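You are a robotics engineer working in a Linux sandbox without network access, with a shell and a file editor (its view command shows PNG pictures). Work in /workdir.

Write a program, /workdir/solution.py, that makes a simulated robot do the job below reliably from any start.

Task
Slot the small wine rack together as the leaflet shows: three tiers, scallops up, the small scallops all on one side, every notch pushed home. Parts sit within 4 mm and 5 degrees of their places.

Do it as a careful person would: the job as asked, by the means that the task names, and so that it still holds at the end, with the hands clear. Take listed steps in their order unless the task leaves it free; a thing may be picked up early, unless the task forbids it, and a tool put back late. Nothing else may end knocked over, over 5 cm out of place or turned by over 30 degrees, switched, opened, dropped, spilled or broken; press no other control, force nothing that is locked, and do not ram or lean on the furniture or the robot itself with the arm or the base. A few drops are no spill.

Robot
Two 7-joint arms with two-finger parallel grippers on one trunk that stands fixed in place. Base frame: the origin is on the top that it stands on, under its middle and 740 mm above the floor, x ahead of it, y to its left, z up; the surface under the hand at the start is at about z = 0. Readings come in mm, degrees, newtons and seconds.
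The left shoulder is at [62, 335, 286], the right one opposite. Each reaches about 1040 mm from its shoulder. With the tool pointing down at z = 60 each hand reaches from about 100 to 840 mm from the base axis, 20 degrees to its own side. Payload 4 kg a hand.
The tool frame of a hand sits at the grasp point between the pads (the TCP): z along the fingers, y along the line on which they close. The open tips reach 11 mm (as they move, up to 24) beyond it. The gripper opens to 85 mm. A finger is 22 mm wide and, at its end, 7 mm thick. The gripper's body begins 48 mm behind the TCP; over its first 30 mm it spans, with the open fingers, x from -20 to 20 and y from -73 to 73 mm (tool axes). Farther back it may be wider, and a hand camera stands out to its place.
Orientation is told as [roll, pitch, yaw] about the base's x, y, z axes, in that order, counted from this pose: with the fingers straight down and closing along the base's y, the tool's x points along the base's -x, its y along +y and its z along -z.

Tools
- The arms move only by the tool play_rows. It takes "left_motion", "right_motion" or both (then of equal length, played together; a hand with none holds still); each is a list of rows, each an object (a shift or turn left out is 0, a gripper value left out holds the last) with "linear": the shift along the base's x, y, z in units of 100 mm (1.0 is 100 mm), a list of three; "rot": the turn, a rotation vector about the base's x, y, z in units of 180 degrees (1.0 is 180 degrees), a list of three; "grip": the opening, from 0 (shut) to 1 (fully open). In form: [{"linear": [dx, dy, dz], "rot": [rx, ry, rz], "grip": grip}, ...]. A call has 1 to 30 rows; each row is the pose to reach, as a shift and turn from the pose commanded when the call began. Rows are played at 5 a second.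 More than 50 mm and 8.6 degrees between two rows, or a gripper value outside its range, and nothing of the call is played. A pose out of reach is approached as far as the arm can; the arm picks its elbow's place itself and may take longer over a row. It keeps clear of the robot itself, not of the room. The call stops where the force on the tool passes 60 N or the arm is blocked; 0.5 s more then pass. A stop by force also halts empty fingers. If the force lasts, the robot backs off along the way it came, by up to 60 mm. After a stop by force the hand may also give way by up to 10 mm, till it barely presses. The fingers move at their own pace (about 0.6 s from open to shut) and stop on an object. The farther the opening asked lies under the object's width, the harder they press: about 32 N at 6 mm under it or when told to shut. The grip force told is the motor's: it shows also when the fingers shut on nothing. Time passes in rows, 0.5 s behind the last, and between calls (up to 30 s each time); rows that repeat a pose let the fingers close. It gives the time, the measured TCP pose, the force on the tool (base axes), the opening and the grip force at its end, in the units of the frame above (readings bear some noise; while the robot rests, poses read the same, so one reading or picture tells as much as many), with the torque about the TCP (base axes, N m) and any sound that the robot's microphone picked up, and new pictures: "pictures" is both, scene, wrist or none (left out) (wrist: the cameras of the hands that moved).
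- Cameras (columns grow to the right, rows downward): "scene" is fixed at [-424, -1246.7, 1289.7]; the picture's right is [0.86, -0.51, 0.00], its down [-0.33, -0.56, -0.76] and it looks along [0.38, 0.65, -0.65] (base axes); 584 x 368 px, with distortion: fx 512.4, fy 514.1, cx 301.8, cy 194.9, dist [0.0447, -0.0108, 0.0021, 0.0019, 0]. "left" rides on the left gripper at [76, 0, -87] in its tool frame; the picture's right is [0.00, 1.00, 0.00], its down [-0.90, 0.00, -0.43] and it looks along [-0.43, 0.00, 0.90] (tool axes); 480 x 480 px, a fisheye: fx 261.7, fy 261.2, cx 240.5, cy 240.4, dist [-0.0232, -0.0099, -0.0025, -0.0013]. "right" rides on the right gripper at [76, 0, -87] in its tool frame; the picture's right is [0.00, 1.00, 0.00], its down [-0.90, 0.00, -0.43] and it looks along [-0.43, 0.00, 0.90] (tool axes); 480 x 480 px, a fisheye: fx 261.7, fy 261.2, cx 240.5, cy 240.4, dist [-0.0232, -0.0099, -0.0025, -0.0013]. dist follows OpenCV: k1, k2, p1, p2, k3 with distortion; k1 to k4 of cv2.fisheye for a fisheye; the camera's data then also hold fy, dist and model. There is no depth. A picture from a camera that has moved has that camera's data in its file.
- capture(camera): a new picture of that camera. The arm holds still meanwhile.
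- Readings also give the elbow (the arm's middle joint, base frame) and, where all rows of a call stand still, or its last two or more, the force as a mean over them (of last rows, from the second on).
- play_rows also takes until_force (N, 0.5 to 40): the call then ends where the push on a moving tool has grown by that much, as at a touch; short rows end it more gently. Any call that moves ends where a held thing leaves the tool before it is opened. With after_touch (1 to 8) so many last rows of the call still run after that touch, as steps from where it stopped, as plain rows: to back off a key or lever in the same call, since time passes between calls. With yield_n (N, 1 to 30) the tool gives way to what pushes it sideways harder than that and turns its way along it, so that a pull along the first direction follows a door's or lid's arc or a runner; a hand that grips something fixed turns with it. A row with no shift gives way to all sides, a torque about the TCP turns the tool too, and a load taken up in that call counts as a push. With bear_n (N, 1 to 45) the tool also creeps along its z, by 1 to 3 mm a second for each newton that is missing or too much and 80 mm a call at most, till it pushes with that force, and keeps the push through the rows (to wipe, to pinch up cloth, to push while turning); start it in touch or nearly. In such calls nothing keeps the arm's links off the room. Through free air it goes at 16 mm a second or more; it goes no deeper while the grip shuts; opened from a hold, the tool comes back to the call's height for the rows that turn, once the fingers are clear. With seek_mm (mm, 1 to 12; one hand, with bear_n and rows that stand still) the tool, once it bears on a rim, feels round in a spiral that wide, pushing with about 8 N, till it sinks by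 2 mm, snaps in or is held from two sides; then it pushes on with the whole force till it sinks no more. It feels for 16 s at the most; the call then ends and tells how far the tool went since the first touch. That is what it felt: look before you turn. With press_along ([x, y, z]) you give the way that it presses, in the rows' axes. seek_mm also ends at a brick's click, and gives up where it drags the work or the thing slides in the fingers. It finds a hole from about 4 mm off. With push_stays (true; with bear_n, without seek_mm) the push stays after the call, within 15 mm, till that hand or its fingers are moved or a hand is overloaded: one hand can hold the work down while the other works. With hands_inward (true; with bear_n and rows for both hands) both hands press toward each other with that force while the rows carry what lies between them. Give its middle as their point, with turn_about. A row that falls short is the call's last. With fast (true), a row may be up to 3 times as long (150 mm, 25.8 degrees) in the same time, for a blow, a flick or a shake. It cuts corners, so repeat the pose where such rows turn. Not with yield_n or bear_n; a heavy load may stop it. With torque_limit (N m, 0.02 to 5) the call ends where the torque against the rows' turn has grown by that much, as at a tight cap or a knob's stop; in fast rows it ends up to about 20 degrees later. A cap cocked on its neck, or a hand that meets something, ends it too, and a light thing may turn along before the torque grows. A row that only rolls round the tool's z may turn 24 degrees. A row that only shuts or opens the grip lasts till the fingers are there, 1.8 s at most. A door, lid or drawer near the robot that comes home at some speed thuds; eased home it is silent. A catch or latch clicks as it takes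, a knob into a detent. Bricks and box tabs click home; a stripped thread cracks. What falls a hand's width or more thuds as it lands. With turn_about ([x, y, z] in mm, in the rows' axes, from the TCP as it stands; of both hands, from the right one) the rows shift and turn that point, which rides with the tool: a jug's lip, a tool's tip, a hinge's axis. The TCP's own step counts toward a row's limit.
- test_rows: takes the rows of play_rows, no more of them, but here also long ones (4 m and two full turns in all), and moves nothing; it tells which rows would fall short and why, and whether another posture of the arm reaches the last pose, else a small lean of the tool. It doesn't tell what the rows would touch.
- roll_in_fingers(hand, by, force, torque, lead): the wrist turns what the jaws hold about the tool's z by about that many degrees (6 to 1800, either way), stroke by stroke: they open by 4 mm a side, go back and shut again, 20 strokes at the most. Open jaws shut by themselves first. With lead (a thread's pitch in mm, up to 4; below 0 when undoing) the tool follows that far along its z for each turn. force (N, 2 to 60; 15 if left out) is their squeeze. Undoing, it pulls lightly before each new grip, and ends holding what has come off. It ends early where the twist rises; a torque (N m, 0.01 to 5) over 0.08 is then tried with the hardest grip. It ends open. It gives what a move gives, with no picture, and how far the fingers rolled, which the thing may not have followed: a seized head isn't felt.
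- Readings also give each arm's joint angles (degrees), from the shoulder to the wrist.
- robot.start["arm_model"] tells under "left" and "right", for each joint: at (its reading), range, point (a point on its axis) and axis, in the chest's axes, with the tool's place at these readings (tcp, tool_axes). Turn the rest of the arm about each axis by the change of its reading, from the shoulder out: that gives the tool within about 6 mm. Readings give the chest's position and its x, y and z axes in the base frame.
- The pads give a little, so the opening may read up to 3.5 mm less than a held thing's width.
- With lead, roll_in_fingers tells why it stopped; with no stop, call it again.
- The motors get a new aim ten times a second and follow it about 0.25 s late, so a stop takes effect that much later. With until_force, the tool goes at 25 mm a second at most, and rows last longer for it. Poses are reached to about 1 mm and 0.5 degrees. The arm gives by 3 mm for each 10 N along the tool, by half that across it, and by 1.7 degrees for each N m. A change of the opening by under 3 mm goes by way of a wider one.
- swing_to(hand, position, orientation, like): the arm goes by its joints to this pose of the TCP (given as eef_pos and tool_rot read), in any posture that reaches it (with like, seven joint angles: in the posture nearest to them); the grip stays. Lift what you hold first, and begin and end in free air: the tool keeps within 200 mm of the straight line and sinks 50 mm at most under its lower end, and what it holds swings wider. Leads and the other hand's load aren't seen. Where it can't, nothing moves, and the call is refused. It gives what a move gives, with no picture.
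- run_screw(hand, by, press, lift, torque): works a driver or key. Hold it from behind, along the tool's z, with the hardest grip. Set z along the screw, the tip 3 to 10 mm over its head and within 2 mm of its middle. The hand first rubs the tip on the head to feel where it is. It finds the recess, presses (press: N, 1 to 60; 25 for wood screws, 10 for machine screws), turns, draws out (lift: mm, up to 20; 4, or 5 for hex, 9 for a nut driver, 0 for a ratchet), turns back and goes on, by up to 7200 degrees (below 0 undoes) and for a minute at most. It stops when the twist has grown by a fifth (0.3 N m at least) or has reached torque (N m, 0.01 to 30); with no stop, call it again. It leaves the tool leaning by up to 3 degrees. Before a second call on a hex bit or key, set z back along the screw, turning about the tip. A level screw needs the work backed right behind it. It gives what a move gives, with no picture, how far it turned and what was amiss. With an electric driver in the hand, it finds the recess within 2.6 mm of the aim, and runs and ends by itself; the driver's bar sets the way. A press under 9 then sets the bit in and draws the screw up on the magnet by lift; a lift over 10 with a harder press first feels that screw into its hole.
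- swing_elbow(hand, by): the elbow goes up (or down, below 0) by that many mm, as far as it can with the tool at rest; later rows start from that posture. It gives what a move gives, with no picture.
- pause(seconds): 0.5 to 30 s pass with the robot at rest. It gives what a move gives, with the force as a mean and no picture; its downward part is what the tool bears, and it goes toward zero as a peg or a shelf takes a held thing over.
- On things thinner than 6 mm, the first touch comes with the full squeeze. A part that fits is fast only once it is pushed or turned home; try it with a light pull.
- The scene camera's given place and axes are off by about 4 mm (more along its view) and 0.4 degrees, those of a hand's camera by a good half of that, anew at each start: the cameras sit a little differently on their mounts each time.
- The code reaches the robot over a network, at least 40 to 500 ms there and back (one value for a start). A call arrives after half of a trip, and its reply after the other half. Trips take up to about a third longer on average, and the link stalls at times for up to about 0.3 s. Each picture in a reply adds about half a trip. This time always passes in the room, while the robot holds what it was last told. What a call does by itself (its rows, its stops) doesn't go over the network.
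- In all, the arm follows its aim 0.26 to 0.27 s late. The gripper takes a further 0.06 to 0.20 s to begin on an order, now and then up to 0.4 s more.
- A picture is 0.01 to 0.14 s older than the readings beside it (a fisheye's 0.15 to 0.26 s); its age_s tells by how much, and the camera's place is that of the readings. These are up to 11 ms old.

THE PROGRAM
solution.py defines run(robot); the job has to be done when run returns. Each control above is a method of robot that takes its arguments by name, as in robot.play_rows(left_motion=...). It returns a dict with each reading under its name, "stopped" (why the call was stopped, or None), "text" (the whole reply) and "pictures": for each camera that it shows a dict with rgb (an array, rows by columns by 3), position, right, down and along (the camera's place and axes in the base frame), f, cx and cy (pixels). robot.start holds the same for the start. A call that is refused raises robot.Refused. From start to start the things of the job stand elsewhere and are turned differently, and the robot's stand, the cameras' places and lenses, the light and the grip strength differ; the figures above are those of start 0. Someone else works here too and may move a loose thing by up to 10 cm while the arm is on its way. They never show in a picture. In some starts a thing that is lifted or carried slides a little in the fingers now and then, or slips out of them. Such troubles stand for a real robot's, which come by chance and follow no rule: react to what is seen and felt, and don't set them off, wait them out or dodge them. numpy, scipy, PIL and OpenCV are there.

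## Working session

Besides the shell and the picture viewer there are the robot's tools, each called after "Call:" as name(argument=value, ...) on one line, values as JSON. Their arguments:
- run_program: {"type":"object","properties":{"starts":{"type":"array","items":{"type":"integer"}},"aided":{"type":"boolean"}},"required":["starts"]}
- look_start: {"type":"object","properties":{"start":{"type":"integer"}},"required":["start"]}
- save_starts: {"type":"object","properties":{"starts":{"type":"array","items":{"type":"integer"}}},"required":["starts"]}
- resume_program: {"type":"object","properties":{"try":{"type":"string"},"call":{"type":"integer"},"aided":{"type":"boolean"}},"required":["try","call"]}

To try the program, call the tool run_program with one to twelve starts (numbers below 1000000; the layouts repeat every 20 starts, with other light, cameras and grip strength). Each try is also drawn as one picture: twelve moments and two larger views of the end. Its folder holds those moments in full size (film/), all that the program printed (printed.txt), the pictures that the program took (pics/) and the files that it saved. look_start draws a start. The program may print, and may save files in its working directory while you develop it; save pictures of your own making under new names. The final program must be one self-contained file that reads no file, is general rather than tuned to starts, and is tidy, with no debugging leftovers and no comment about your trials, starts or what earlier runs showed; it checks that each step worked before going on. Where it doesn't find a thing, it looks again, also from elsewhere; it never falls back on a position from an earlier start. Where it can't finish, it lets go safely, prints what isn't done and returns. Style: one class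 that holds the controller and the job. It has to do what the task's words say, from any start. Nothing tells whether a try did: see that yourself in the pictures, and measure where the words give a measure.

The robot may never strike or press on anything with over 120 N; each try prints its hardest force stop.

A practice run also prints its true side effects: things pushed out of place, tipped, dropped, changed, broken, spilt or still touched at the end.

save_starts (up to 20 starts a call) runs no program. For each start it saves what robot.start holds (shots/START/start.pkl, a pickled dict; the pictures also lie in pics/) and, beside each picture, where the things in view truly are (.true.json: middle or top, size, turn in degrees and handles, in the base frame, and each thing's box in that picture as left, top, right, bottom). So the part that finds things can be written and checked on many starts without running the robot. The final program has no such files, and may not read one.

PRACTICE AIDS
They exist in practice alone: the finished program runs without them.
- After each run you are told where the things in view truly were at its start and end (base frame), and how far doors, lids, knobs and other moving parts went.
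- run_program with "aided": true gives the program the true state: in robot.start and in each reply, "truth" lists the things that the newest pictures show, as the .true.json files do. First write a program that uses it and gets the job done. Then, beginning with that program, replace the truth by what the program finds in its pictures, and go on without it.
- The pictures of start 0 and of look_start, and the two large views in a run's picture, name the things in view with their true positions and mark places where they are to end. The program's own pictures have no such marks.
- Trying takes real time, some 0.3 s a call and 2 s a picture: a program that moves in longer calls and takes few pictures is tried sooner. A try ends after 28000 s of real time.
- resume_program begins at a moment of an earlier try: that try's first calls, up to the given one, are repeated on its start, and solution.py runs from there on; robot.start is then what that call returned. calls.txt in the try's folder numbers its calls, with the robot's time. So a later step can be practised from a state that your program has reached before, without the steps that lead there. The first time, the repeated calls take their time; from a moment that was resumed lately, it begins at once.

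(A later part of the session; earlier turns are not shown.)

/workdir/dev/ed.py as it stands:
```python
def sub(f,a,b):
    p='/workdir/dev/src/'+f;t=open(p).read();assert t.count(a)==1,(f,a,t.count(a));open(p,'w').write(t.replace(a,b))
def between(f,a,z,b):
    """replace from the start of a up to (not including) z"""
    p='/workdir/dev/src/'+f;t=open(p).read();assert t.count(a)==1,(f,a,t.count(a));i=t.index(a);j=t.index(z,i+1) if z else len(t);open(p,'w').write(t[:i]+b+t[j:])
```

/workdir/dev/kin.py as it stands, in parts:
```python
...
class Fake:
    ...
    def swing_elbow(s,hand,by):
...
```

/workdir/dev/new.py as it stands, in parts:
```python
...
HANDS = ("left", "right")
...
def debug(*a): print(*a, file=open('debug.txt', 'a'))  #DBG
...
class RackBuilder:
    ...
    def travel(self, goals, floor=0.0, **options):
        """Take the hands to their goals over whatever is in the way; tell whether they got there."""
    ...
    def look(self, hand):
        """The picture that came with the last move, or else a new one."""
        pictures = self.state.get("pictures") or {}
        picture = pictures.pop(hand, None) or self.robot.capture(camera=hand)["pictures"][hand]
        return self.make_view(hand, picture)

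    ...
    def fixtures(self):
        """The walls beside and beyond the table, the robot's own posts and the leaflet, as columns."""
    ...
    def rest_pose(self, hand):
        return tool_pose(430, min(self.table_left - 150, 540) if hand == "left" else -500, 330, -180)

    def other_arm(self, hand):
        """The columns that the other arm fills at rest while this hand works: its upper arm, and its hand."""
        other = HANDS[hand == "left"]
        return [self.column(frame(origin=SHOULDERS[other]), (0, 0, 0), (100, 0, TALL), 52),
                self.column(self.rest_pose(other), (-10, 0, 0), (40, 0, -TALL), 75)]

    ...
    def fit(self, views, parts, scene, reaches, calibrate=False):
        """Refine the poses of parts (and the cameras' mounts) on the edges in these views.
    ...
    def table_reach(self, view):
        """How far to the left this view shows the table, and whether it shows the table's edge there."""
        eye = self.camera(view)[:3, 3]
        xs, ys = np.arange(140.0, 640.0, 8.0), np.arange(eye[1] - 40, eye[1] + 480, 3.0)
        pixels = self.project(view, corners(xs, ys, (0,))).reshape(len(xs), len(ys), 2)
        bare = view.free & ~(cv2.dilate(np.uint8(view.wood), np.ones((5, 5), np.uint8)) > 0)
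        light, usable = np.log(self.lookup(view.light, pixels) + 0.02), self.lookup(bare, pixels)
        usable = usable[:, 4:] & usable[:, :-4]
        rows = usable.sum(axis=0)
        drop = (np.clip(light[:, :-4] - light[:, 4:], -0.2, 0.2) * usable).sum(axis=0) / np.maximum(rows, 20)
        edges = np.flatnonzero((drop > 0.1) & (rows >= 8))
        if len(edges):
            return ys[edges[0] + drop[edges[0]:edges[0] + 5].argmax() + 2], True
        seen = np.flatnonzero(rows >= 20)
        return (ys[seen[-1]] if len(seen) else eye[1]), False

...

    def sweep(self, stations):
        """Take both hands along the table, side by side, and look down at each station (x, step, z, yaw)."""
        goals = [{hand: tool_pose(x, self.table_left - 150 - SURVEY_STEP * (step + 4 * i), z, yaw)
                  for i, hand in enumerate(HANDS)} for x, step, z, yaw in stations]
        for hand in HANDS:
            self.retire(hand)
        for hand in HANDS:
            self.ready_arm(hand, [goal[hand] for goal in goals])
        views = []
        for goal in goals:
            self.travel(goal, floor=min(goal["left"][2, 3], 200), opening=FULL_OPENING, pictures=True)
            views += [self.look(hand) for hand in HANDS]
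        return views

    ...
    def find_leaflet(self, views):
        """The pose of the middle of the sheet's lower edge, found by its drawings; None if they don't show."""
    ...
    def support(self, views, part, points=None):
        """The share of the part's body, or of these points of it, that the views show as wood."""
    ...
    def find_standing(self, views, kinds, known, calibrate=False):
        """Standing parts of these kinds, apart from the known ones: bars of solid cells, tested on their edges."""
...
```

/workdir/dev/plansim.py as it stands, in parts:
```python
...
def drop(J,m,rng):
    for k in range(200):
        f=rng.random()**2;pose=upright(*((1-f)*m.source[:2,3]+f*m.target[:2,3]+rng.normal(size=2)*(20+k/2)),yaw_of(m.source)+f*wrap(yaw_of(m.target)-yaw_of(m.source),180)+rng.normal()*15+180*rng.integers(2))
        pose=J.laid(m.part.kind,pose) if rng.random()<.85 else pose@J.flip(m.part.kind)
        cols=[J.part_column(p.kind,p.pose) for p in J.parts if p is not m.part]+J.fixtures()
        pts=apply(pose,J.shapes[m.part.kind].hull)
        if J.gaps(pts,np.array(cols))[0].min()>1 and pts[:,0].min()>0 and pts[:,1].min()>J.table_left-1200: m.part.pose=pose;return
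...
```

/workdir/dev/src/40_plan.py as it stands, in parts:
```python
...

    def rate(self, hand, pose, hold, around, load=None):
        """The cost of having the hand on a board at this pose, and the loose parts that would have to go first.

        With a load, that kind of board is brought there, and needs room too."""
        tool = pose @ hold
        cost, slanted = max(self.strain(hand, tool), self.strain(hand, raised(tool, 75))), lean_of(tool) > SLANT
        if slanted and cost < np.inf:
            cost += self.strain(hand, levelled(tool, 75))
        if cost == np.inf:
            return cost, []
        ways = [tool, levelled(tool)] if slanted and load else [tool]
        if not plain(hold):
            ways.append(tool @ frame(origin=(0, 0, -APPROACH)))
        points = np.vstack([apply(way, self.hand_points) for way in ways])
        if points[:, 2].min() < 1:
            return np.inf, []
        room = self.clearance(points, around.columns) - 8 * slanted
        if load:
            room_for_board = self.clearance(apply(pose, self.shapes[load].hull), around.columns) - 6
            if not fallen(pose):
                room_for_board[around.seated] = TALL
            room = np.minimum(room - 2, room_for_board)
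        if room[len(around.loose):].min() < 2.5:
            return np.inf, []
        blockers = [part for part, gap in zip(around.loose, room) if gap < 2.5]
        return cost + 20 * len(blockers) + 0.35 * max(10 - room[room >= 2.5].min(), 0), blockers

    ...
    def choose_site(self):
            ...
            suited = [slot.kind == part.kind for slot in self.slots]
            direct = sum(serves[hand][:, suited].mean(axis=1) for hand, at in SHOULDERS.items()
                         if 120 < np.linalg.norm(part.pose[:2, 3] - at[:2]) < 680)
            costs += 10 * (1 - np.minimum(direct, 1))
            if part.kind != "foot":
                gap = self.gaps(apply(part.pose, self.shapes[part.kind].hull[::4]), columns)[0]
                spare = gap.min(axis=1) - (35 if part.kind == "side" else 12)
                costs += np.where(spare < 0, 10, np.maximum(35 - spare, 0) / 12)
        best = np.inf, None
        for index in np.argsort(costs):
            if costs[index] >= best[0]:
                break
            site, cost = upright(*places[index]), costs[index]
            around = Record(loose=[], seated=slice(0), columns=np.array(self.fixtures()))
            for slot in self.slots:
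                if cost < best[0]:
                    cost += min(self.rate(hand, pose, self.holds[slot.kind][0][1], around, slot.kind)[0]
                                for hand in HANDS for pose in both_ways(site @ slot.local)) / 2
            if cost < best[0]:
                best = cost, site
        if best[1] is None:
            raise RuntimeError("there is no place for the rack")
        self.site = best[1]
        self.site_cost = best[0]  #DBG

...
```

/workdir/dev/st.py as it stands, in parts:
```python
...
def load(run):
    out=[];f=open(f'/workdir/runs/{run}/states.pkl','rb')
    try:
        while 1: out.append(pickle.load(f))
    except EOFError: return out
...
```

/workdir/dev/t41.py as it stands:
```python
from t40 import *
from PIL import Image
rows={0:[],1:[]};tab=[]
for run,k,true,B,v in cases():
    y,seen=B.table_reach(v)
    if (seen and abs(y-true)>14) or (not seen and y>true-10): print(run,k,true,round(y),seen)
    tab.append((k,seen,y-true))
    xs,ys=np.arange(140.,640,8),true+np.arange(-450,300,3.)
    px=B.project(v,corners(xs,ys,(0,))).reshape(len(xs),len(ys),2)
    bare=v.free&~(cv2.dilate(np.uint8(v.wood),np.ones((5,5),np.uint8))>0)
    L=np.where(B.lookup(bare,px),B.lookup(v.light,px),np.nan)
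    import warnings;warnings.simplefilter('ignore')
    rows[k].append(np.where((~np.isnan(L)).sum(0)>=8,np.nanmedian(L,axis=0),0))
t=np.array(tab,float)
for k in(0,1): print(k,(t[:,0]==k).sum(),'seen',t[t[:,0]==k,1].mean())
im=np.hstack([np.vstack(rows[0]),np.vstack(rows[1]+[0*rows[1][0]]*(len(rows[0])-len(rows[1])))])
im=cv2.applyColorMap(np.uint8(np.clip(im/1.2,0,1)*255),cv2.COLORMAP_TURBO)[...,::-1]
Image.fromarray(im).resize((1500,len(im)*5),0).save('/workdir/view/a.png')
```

```bash
cd /workdir/dev; python - <<'E'
from ed import *
between('30_survey.py','        drop = (np.clip(light','    def sweep','''        drop = (np.clip(light[:, :-4] - light[:, 4:], -0.3, 0.3) * usable).sum(axis=0) / np.maximum(rows, 20)
        if drop.max() > 0.23:
            return ys[2:-2][drop.argmax()], True
        end_of_view = ys[2:-2][rows >= 20].max(initial=eye[1])
        return ys[2:-2][drop > 0.12].min(initial=end_of_view), False

    def find_wall(self):
        """Move the left hand outward till it sees the table's left edge from close by; a wall stands just beyond it."""
        views = [self.look(hand) for hand in HANDS]
        self.table_left, _ = self.table_reach(views[0])
        for hand in HANDS:
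            self.state = self.robot.swing_elbow(hand=hand, by=300)
        for _ in range(4):
            self.travel({hand: self.rest_pose(hand) for hand in HANDS}, floor=200, pictures=True)
            views += [self.look(hand) for hand in HANDS]
            self.table_left, seen = self.table_reach(views[-2])
            debug('wall', self.table_left, seen)  #DBG
            if seen:
                break
        return views

''')
sub('30_survey.py','''        """How far to the left this view shows the table, and whether it shows the table's edge there."""''',
'''        """How far to the left this view surely shows the table, and whether it clearly shows its edge there."""''')
sub('40_plan.py','''    def rate(self, hand, pose, hold, around, load=None):''','''    def bare_surroundings(self, hand):
        """The same with no boards about."""
        return Record(loose=[], seated=slice(0), columns=np.array(self.fixtures() + self.other_arm(hand)))

    def rate(self, hand, pose, hold, around, load=None):''')
sub('40_plan.py','''        best = np.inf, None
        for index in np.argsort(costs):''','''        best, around = (np.inf, None), {hand: self.bare_surroundings(hand) for hand in HANDS}
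        for index in np.argsort(costs):''')
sub('40_plan.py','''            around = Record(loose=[], seated=slice(0), columns=np.array(self.fixtures()))
            for slot in self.slots:
                if cost < best[0]:
                    cost += min(self.rate(hand, pose, self.holds[slot.kind][0][1], around, slot.kind)[0]''','''            for slot in self.slots:
                if cost < best[0]:
                    cost += min(self.rate(hand, pose, self.holds[slot.kind][0][1], around[hand], slot.kind)[0]''')
sub('40_plan.py','''        around = Record(loose=[], seated=slice(0), columns=np.array(self.fixtures()))
        return any(''','''        around = self.bare_surroundings(hand)
        return any(''')
E
python build.py; cp ../solution.py new.py; sed -i 's/abs(y-true)>14/abs(y-round(true\/50)*50)>12/; s/y>true-10/y>round(true\/50)*50+5/' t41.py; python t41.py; bash both.sh kin.py 2>&1 | cut -c1-150; grep -n "table_left" /workdir/runs/032_start116/debug.txt | head -2; python ev.py 032 | grep ^119
```

```text
1800 lines
015_start46 0 446 429 True
0 166 seen 0.927710843373494
1 124 seen 0.9919354838709677
0 541 moves 12 room: survey 128 sweep [ 22. -15.  10.] job 107 m8pick [-18.  29. -13.] j3 61 swings 2 dev 4 lim []
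1 689 moves 12 room: survey 252 sweep [-34.  16.  -7.] job 216 m12pick [-21.  41.  29.] j3 50 swings 2 dev 8 lim []
2 545 moves 12 room: survey 116 sweep [ 28. -17.  22.] job 86 m8pick [-21.  36. -10.] j3 43 swings 0 dev 0 lim []
3 700 moves 12 room: survey 236 sweep [-47.  18. -24.] job 177 m12pick [-36.  38.  11.] j3 56 swings 3 dev 8 lim []
4 694 moves 13 room: survey 284 sweep [-19.  16.  15.] job 127 m13pick [-54.  35.  -3.] j3 68 swings 2 dev 3 lim []
5 690 moves 12 room: survey 223 sweep [-49.  18. -27.] job 183 m12pick [-37.  32.  11.] j3 51 swings 4 dev 6 lim []
6 446 moves 12 room: survey 50 sweep [ 15. -12.  -7.] job 43 m12pick [-9. 26. -6.] j3 52 swings 2 dev 3 lim []
7 491 moves 13 room: survey 54 sweep [ 31. -18.  24.] job 74 m13pick [-12.  30.   7.] j3 58 swings 2 dev 3 lim []
8 540 moves 12 room: survey 122 sweep [ 25. -15.  12.] job 112 m12pick [-15.  31.  15.] j3 81 swings 1 dev 9 lim []
9 590 moves 12 room: survey 74 wall [-42.  31. -73.] job 92 m12pick [-33.  33.   2.] j3 73 swings 1 dev 4 lim []
10 486 moves 12 room: survey 72 sweep [ 22. -16.  14.] job 78 m12pick [-9. 32. 10.] j3 62 swings 3 dev 3 lim []
11 590 moves 13 room: survey 160 sweep [ 28. -17.  24.] job 89 m9pick [-32.  36.  -5.] j3 68 swings 1 dev 0 lim []
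12 596 moves 13 room: survey 154 sweep [ 32. -19.  35.] job 134 m13pick [-23.  33.  16.] j3 75 swings 1 dev 8 lim []
13 696 moves 13 room: survey 228 wall [-42.  20. -16.] job 193 m13pick [-29.  40.  24.] j3 58 swings 2 dev 8 lim []
14 799 moves 13 room: survey 354 wall [-33.  19.  -5.] job 207 m13pick [-58.  38.  11.] j3 55 swings 4 dev 11 lim []
15 595 moves 12 room: survey 164 sweep [ 28. -18.  25.] job 135 m8pick [-22.  34.  10.] j3 52 swings 1 dev 4 lim []
16 798 moves 13 room: survey 363 wall [-33.  16.  -4.] job 218 m13pick [-46.  43.  13.] j3 53 swings 3 dev 11 lim []
17 593 moves 14 room: survey 54 wall [122. -31.  75.] job 142 m1 [-50.  15. -42.] j3 138 swings 3 dev 71 lim []
18 451 moves 13 room: survey 57 sweep [ 14. -12.  -6.] job 43 m2 [-26.  12. -37.] j3 60 swings 3 dev 10 lim []
19 692 moves 12 room: survey 248 sweep [-38.  16. -11.] job 162 m8pick [-44.  32.  22.] j3 56 swings 3 dev 10 lim []
119 u | S12 | touched [ -0.1  -0.2 -22.8   0.2   0.1   0. ] [0.1, 0.6, 1.3] | S12 | slide(189.1 neck left: [-0.3 -5.   0.5]) | slide(222.4 bottle left: [ 0.6 -4.   0.3]) | slide(290.5 side left: [ 0.4 -5.  -0.1]) | slide(352.9 bottle left: [ 0.1 -4.9  0.9]) | STOP(388.7 side right 411.3 stopped in row 14 (right hand): the held thing left the t) | ASTRAY 411.3 right [-51.8  21.1   1.8   0.2  -0.5  13.9] [71.0, 14.8, 3.5, 91.3, -1.0, 74. | PUTBACK 411.3 False [208.7  49.3 296.2] | u | S12 | u | STOP(454.9 side left 491.0 stopped in row 9 (left hand): the held thing left the too) | ASTRAY 491.0 left [164.2 152.5   0.1   0.1   0.1  41.7] [39.2, 22.5, -35.4, 84.2, 13.2, 77 | PUTBACK 491.0 False [258.4 -63.7 299.5] | u | FALLEN side [ 316.  -131.3    9. ] [ 0.  1. -0.] 0.79 | S12 | park | RIGHT 564.9 [ 0.6 -1.7  0.3  0.6 -0.3 -0.6] 0.69 w 15.2 [ 58.9  33.7 -30.6 106.7  50.8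  38 | STOP(535.3 side left 569.0 stopped in row 1 (left hand): the held thing left the too) | u | u | FALLEN side [ 276.9 -178.1    9. ] [ 0.  1. -0.] 0.82 | S12 | park | u | RIGHT 662.1 [ -1.4 -13.1   3.3  -7.    1.4   2. ] 0.73 w 15.4 [-22.4  44.4 -59.6 106.9  22 | RIGHT 671.5 [  0.4 -12.8   0.5  -5.4  -0.2   1. ] 0.76 w 15.2 [-108.9   -4.8  -64.1  134.2 | RIGHT 675.0 [ 3.3  2.9 -3.9  0.3 -2.1 -1.6] 0.72 w 15.2 [-100.2   55.1  -49.1  111.9    2. | u | S12 | u | S12 | done 937.7 0
```

```bash
cd /workdir/dev; python - <<'E'
import glob,collections,numpy as np
np.set_printoptions(precision=3,suppress=True,linewidth=200)
S=collections.defaultdict(list)
for f in sorted(glob.glob('/workdir/runs/02[678]*/debug.txt')+glob.glob('/workdir/runs/03[12]*/debug.txt')):
    if 'start116' in f: continue
    run=f.split('/')[3];first=True
    for l in open(f):
        w=l.split()
        if l.startswith('survey'): first=False;S['survey min match'].append((float(w[-1]),run))
        if l.startswith('  flip?'): S['flip '+w[1]+str(first)].append((float(w[3]),run));S['match '+w[1]].append((float(w[2]),run))
        if l.startswith('  pick'): S['pick'].append((float(w[-3]),run));S['surprise'].append((float(w[-1]),run))
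        if l.startswith('  slot'): S['slot match '+w[2]].append((float(w[-2]),run));S['slot support '+w[2]].append((float(w[-1]),run))
        if l.startswith('  slot') and w[2]=='True': S['slot height'].append((float(l.split(']')[0].split()[-1]),run))
        if l.startswith('  misfit'):
            v=np.array(l[l.index('[')+1:l.index(']')].split(),float)
            if v[2]<5: S['misfit z'].append((v[2],run))
        if l.startswith('  seat'):
            import re
            m=[(float(a),int(b)) for a,b in re.findall(r'\), ([\d.]+), (\d+)\)',l)];e=sum(b for a,b in m)
            S['seat share'].append((sum(a*b for a,b in m)/max(e,1),run));S['seat expected'].append((e,run));S['seat least'].append((min(a*b for a,b in m),run))
        if l.startswith('  corners'): S['corners'].append((float(w[1])-float(w[2]),run))
for k,v in sorted(S.items()):
    v.sort();a=np.array([x for x,_ in v]);print(f'{k:20}',len(a),np.percentile(a,[0,.5,2,50,98,99.5,100]),v[0][1],v[-1][1])
E
cat > t44.py <<'E'
"""leaflet scores and board scan margins on first surveys"""
import sys,st,numpy as np,os
for run in sys.argv[1:]:
    D=st.load(run);d=[d for d in D if d[0]=='find'][0]
    ns,B,views=st.at(run,d,'/workdir/dev/new.py',say=lambda *a:None)
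    scans=[];sc=B.scan
    def scan(*a): r=sc(*a);scans.append(r);return r
    B.scan=scan;B.find_leaflet(views);ls=scans[0][0][0]
    leads=[];sr=B.sort_rails
    def sort_rails(views,rails,kinds,scene):
        for r in rails:
            m=[]
            for r.kind in('neck','bottle'): B.fit(views,[r],scene,(2,));m.append(r.match)
            leads.append(m[0]-m[1])
        sr(views,rails,kinds,scene)
    B.sort_rails=sort_rails
    P=B.find_standing(views,list(ns['STOCK']),[],True)
    sco=[max(s for r in scans[1:] for s,p in r if np.linalg.norm((p-q.pose)[:2,3])<30) for q in P]
    print(run,len(P),'leaflet %.2f'%ls,'scan %.2f'%min(sco),'support %.3f'%min(B.support(views,p) for p in P),'lead %.3f'%min(np.abs(leads)),'hits',min(p.hits for p in P),'match %.2f'%min(p.match for p in P),flush=True)
E
export OMP_NUM_THREADS=1 OPENBLAS_NUM_THREADS=1; ls /workdir/runs | grep -E '^(026|027|028|031|032)' | grep -v start116 | timeout 560 xargs -P2 -n4 python t44.py > /tmp/m.txt 2>&1; python - <<'E'
import numpy as np
L=[l.split() for l in open('/tmp/m.txt')];print(len(L),[l for l in L if len(l)!=14][:5])
L=[l for l in L if len(l)==14]
for i in(1,3,5,7,9,11,13):
    a=np.array([float(l[i]) for l in L]);print(L[0][i-1] if i>1 else 'n',np.sort(a)[:5],np.median(a),L[a.argmin()][0])
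E
```

```text
corners              8 [0.167 0.173 0.19  0.5   0.667 0.667 0.667] 028_start90 032_start119
flip bottleFalse     129 [-0.318 -0.315 -0.309 -0.255 -0.213 -0.204 -0.201] 028_start91 027_start77
flip bottleTrue      171 [-0.315 -0.309 -0.303 -0.256 -0.204 -0.195 -0.19 ] 031_start101 026_start83
flip footFalse       29 [-0.113 -0.112 -0.109 -0.073 -0.046 -0.045 -0.045] 028_start91 028_start94
flip footTrue        114 [-0.154 -0.146 -0.133 -0.089 -0.061 -0.053 -0.053] 028_start95 027_start84
flip neckFalse       127 [-0.199 -0.197 -0.194 -0.143 -0.1   -0.093 -0.09 ] 028_start90 031_start107
flip neckTrue        171 [-0.191 -0.191 -0.189 -0.157 -0.127 -0.121 -0.119] 027_start76 026_start72
flip sideFalse       177 [-0.5   -0.093 -0.034 -0.016  0.005  0.017  0.018] 028_start90 032_start123
flip sideTrue        228 [-0.04  -0.037 -0.032 -0.018 -0.007 -0.002  0.001] 032_start120 031_start101
match bottle         300 [0.704 0.713 0.74  0.824 0.868 0.883 0.885] 032_start119 032_start124
match foot           143 [0.764 0.766 0.775 0.822 0.859 0.866 0.872] 028_start99 027_start84
match neck           298 [0.706 0.712 0.74  0.821 0.87  0.873 0.873] 032_start119 032_start123
match side           405 [0.5   0.525 0.745 0.821 0.868 0.882 0.885] 028_start90 027_start79
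misfit z             713 [0.    0.    0.1   0.7   3.2   4.244 4.7  ] 026_start67 028_start95
pick                 767 [0.64 0.67 0.69 0.82 0.9  0.93 0.94] 026_start69 028_start91
seat expected        591 [  0.    0.  115.4 250.  518.  525.  541. ] 031_start109 032_start118
seat least           591 [  0.      0.      0.     44.2   237.64  242.614 253.8  ] 026_start83 026_start72
seat share           591 [0.    0.    0.524 0.779 0.956 0.97  0.976] 031_start109 026_start67
slot height          182 [0.    0.    0.1   0.3   0.938 1.447 3.8  ] 031_start103 028_start90
slot match False     50 [0.05  0.05  0.05  0.08  0.323 0.418 0.45 ] 027_start77 028_start96
slot match True      182 [0.56  0.596 0.629 0.83  0.89  0.89  0.89 ] 028_start90 032_start114
slot support False   50 [0.07  0.072 0.08  0.37  0.502 0.568 0.59 ] 032_start119 028_start96
slot support True    182 [0.98  0.989 0.99  1.    1.    1.    1.   ] 031_start105 032_start124
surprise             767 [  0.     0.     0.     0.   186.04 328.89 444.  ] 026_start67 027_start78
survey min match     181 [0.5   0.509 0.696 0.8   9.    9.    9.   ] 028_start90 032_start124
57 []
n [12. 12. 12. 12. 12.] 12.0 026_start71
leaflet [0.48 0.55 0.55 0.56 0.58] 0.67 031_start107
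scan [0.8  0.8  0.8  0.81 0.81] 0.85 027_start80
support [0.954 0.956 0.964 0.971 0.974] 0.985 032_start120
lead [0.181 0.183 0.19  0.19  0.194] 0.216 027_start84
hits [714. 758. 765. 779. 789.] 1018.0 032_start121
match [0.73 0.74 0.74 0.74 0.75] 0.79 028_start99
```

```bash
cd /workdir/dev; ls; wc -l src/*; cat src/00_head.py src/05_init.py
```

```text
base.py
both.sh
build.py
cam.py
e1.py
e2.py
e3.py
e4.py
ed.py
ev.py
fin.py
kin.py
layouts.py
mkdrop.py
mkfind.py
mkresume.py
mktest.py
mont.py
new.py
off.py
pics.py
plansim.py
rec.py
replay.py
slips.py
snap.py
sol_run010.py
sol_run015.py
sol_run018.py
sol_run026.py
sol_x2.py
sol_x3.py
sol_x4.py
src
src_run026
src_run028
src_run031
st.py
sv.py
t1.py
t10.py
t11.py
t12.py
t13.py
t14.py
t15.py
t16.py
t17.py
t18.py
t2.py
t20.py
t21.py
t22.py
t23.py
t24.py
t25.py
t26.py
t27.py
t28.py
t29.py
t3.py
t30.py
t31.py
t32.py
t33.py
t34.py
t35.py
t36.py
t37.py
t38.py
t39.py
t4.py
t40.py
t41.py
t42.py
t43.py
t44.py
t5.py
t6.py
t7.py
t8.py
t9.py
vt.py
x1.py
x2.py
x3.py
x4.py
   160 src/00_head.py
    14 src/05_init.py
   155 src/10_motion.py
   205 src/15_room.py
   252 src/20_vision.py
    46 src/30_survey.py
   312 src/35_find.py
   316 src/40_plan.py
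   305 src/50_job.py
  1765 total
"""Slot the small wine rack together with two arms, guided by the hand cameras and by touch."""
from collections import Counter
from contextlib import suppress
from types import SimpleNamespace as Record

import cv2
import numpy as np
from scipy.linalg import block_diag
from scipy.ndimage import gaussian_filter, maximum_filter
from scipy.spatial.transform import Rotation

HANDS = ("left", "right")

# Boards, in mm.  A board's own frame: x along it, y across it, z up from the middle of its lower edge.
THICK = 18.0
NOTCH_WIDTH, NOTCH_DEPTH, NOTCH_INSET, LEAD_IN, CORNER = 19.4, 11.0, 24.0, 0.7, 5.0
EAR, SCALLOP_AT = NOTCH_INSET - NOTCH_WIDTH / 2, 48.0
BOARDS = {  # length, height, notched below, scallop (half width, depth)
    "foot": (205.0, 33.6, False, None),
    "side": (205.0, 101.6, True, None),
    "neck": (272.0, 43.6, True, (16.7, 14.0)),
    "bottle": (272.0, 43.6, True, (35.8, 20.0)),
}
STOCK = ["side"] * 4 + ["neck"] * 3 + ["bottle"] * 3 + ["foot"] * 2
FEET, RAILS, SIDES = ("foot", "foot"), ("neck", "bottle"), ("side", "side")
TIERS = [FEET, RAILS, SIDES, RAILS, SIDES, RAILS]  # the leaflet's steps, from the table up
LEVELS = [0.0, 12.0, 34.0, 114.0, 136.0, 216.0]  # the height of each step's lower edges
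OVERLAP = 2 * NOTCH_DEPTH

# How far a fit may take a board from its expected pose: shifts (mm) and turns (degrees) in its own frame.
STANDING_GIVE = np.array([9.0, 9.0, 0.01, 0.001, 0.001, 5.0])
LYING_GIVE = np.array([9.0, 0.01, 9.0, 0.001, 5.0, 0.001])
FALLEN_GIVE = np.array([9.0, 9.0, 9.0, 15.0, 5.0, 5.0])
RACK_GIVE = np.array([1.0, 1.0, 0.01, 0.2, 0.001, 0.5])
FIRM_GIVE = np.array([2.0, 0.05, 0.1, 0.05, 0.05, 0.05])
HELD_GIVE = np.array([4.0, 0.3, 4.0, 0.2, 4.0, 0.2])
PERCHED_GIVE = np.array([4.0, 4.0, 4.0, 2.0, 2.0, 2.0])
# The same for a camera on its mount, with the blur of its edges (pixels): at first, and from one fit to the next.
MOUNT_GIVE = np.array([2.0, 2.0, 2.0, 0.25, 0.25, 0.25, 0.3])
MOUNT_WANDER = np.array([0.2, 0.2, 0.2, 0.02, 0.02, 0.02, 0.08])
EDGE_PIXELS, EDGE_MM = 0.8, 0.2  # a point of an edge matches the picture within either
LEAST_EDGES = 40  # so many points of a board's edges have to show before it counts as found

# The table, and the leaflet that leans on it.  Drawings: from and to across the sheet, from and to up its slope.
TABLE_WIDTH, TABLE_BACK, TABLE_FRONT, GRID = 1200.0, -70.0, 700.0, 3.0
SHEET_WIDTH, SHEET_HEIGHT, SHEET_LEAN, SHEET_DEPTH = 420.0, 297.0, 27.0, 193.0
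DRAWINGS = [(70, 133, 25, 88), (-145, -55, 18, 28), (-145, -55, 73, 83), (-65, -55, 18, 83), (-145, -135, 18, 83),
            (120, 182, 110, 160), (22, 72, 110, 160), (-76, -28, 110, 160)]

# Hands.
SHOULDERS = {"left": np.array([60.0, 330.0, 286.0]), "right": np.array([60.0, -330.0, 286.0])}
UPPER_ARM, FOREARM, WRIST_TO_TCP, FULL_OPENING = 421.0, 314.5, 309.5, 85.0
FINGER_WIDTH, ELBOW_RADIUS, WALL_GAP = 22.0, 67.0, 30.0
ROW_SHIFT, ROW_TURN, ELBOW_DRIFT = 46.0, 8.0, 20.0
TOOL_DOWN = np.diag([-1.0, 1.0, -1.0])
LENS_AT = np.array([75.85, 0.0, -87.0])
LENS_AXES = np.array([[0.0, -0.9026, -0.4305], [1.0, 0.0, 0.0], [0.0, -0.4305, 0.9026]])
SURVEY_STEP, TRAVEL_HEIGHT = 118.0, 140.0
HEADROOM, SLIDE_ROOM, APPROACH, SLANT = 24.0, 24.0, 36.0, 42.0
TOUCH, PUSH, GIVE_PER_NEWTON = 6.0, 12.0, 0.3
SWEEPS = [  # stations: x, step along the table, z, yaw
    [(280, 1, 300, -90)] + [(255, step, 300, -180) for step in range(5)] + [(255, 3.5, 180, -180)],
    [(380, step, 340, -180) for step in (3.5, 2.5, 1.5, 0.5)] + [(300, step, 340, -90) for step in (1.5, 3)]]
# Tries at entering a pair of notches: shifts along and across the board (mm), and a turn (degrees).
NUDGES = [(0, 0, 0), (0, 0, 0), (0, 1, 0), (0, -1, 0), (1, 0, 0), (-1, 0, 0), (0, 0, 0.5), (0, 0, -0.5)]
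MOST_MOVES, TALL, BLIND_COST = 40, 2000.0, 20.0
DETOURS = [(bulge, timing) for bulge in ((0, 0), (40, 0), (0, -60), (40, -60), (90, 0), (90, -120), (-40, 0))
           for timing in (0.0, 0.5, -0.5)]
HAND_SECTIONS = [  # in the tool frame: z from and to, x from and to, half width from and to
    (24, 18, -11, 11, 21, 26), (18, -11, -11, 11, 26, 27), (-11, -20, -17, 17, 28, 47), (-20, -70, -23, 23, 47, 69),
    (-70, -80, -23, 23, 69, 69), (-72, -135, -58, 46, 46, 46), (-76, -135, 46, 100, 17, 17),
    (-135, -170, -50, 80, 49, 49), (-170, -260, -50, 50, 50, 50), (-260, -360, -62, 62, 62, 62)]


def debug(*a): print(*a, file=open('debug.txt', 'a'))  #DBG
def frame(axes=np.eye(3), origin=(0.0, 0.0, 0.0)):
    pose = np.eye(4)
    pose[:3, :3], pose[:3, 3] = axes, origin
    return pose


def turn(axis, degrees):
    return Rotation.from_euler(axis, degrees, degrees=True).as_matrix()


def upright(x, y, yaw, z=0.0):
    return frame(turn("z", yaw), (x, y, z))


def tool_pose(x, y, z, yaw, tilt=0.0):
    """The tool pointing down, then tilted about the line on which its fingers close."""
    return frame(turn("z", yaw) @ TOOL_DOWN @ turn("y", -tilt), (x, y, z))


def twist(values):
    """The pose for a shift (mm) and a rotation vector (degrees)."""
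    return frame(Rotation.from_rotvec(values[3:], degrees=True).as_matrix(), values[:3])


def untwist(pose):
    return np.r_[pose[:3, 3], Rotation.from_matrix(pose[:3, :3]).as_rotvec(degrees=True)]


def inverse(pose):
    return frame(pose[:3, :3].T, -pose[:3, :3].T @ pose[:3, 3])


def apply(pose, points):
    return np.asarray(points, float) @ pose[:3, :3].T + pose[:3, 3]


def yaw_of(pose):
    return np.degrees(np.arctan2(pose[1, 0], pose[0, 0]))


def wrap(angle, period=360.0):
    return (angle + period / 2) % period - period / 2


def raised(pose, by):
    return frame(pose[:3, :3], pose[:3, 3] + (0, 0, by))


def both_ways(pose):
    """A board's pose, and the same with its ends exchanged."""
    return pose, pose @ frame(turn("z", 180))


def lean_of(pose):
    """The angle between the pose's z axis and the plumb line."""
    return np.degrees(np.arccos(min(abs(pose[2, 2]), 1.0)))


def standing(pose):
    return pose[2, 2] > 0.9999 and abs(pose[2, 3]) < 1


def fallen(pose):
    return pose[2, 2] < 0.95


def by_ear(hold):
    """Whether the fingers close along the board, and not on its faces."""
    return abs(hold[0, 1]) > 0.5


def plain(hold):
    """Whether the fingers come over the board's top and close on its faces."""
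    return not by_ear(hold) and hold[2, 2] < 0


def levelled(pose, lift=0.0):
    """The tool at the same place and heading, but pointing straight down."""
    return tool_pose(*pose[:3, 3] + (0, 0, lift), np.degrees(np.arctan2(-pose[0, 1], pose[1, 1])))


def corners(xs, ys, zs):
    return np.stack(np.meshgrid(xs, ys, zs, indexing="ij"), axis=-1).reshape(-1, 3).astype(float)


    """The controller for both arms, and the job."""

    def __init__(self, robot):
        self.robot, self.state = robot, dict(robot.start, pictures=dict(robot.start["pictures"]))
        self.shapes = {kind: self.make_shape(kind) for kind in BOARDS}
        self.holds = {kind: self.make_holds(kind) for kind in BOARDS}
        self.ear_holds = {kind: self.make_ear_holds(kind) for kind in BOARDS}
        self.hand_points, self.slots = self.make_hand(), self.make_slots()
        self.aim = {hand: self.tool(hand) for hand in HANDS}
        self.mount = {hand: np.eye(4) for hand in HANDS}
        self.fringe = {hand: -0.4 for hand in HANDS}
        self.mount_trust = np.diag(np.tile(MOUNT_GIVE, 2) ** -2.0)
        self.parts, self.leaflet, self.site, self.table_left = [], None, None, TALL
        self.in_doubt, self.just_surveyed, self.failed_grips = False, False, []
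```

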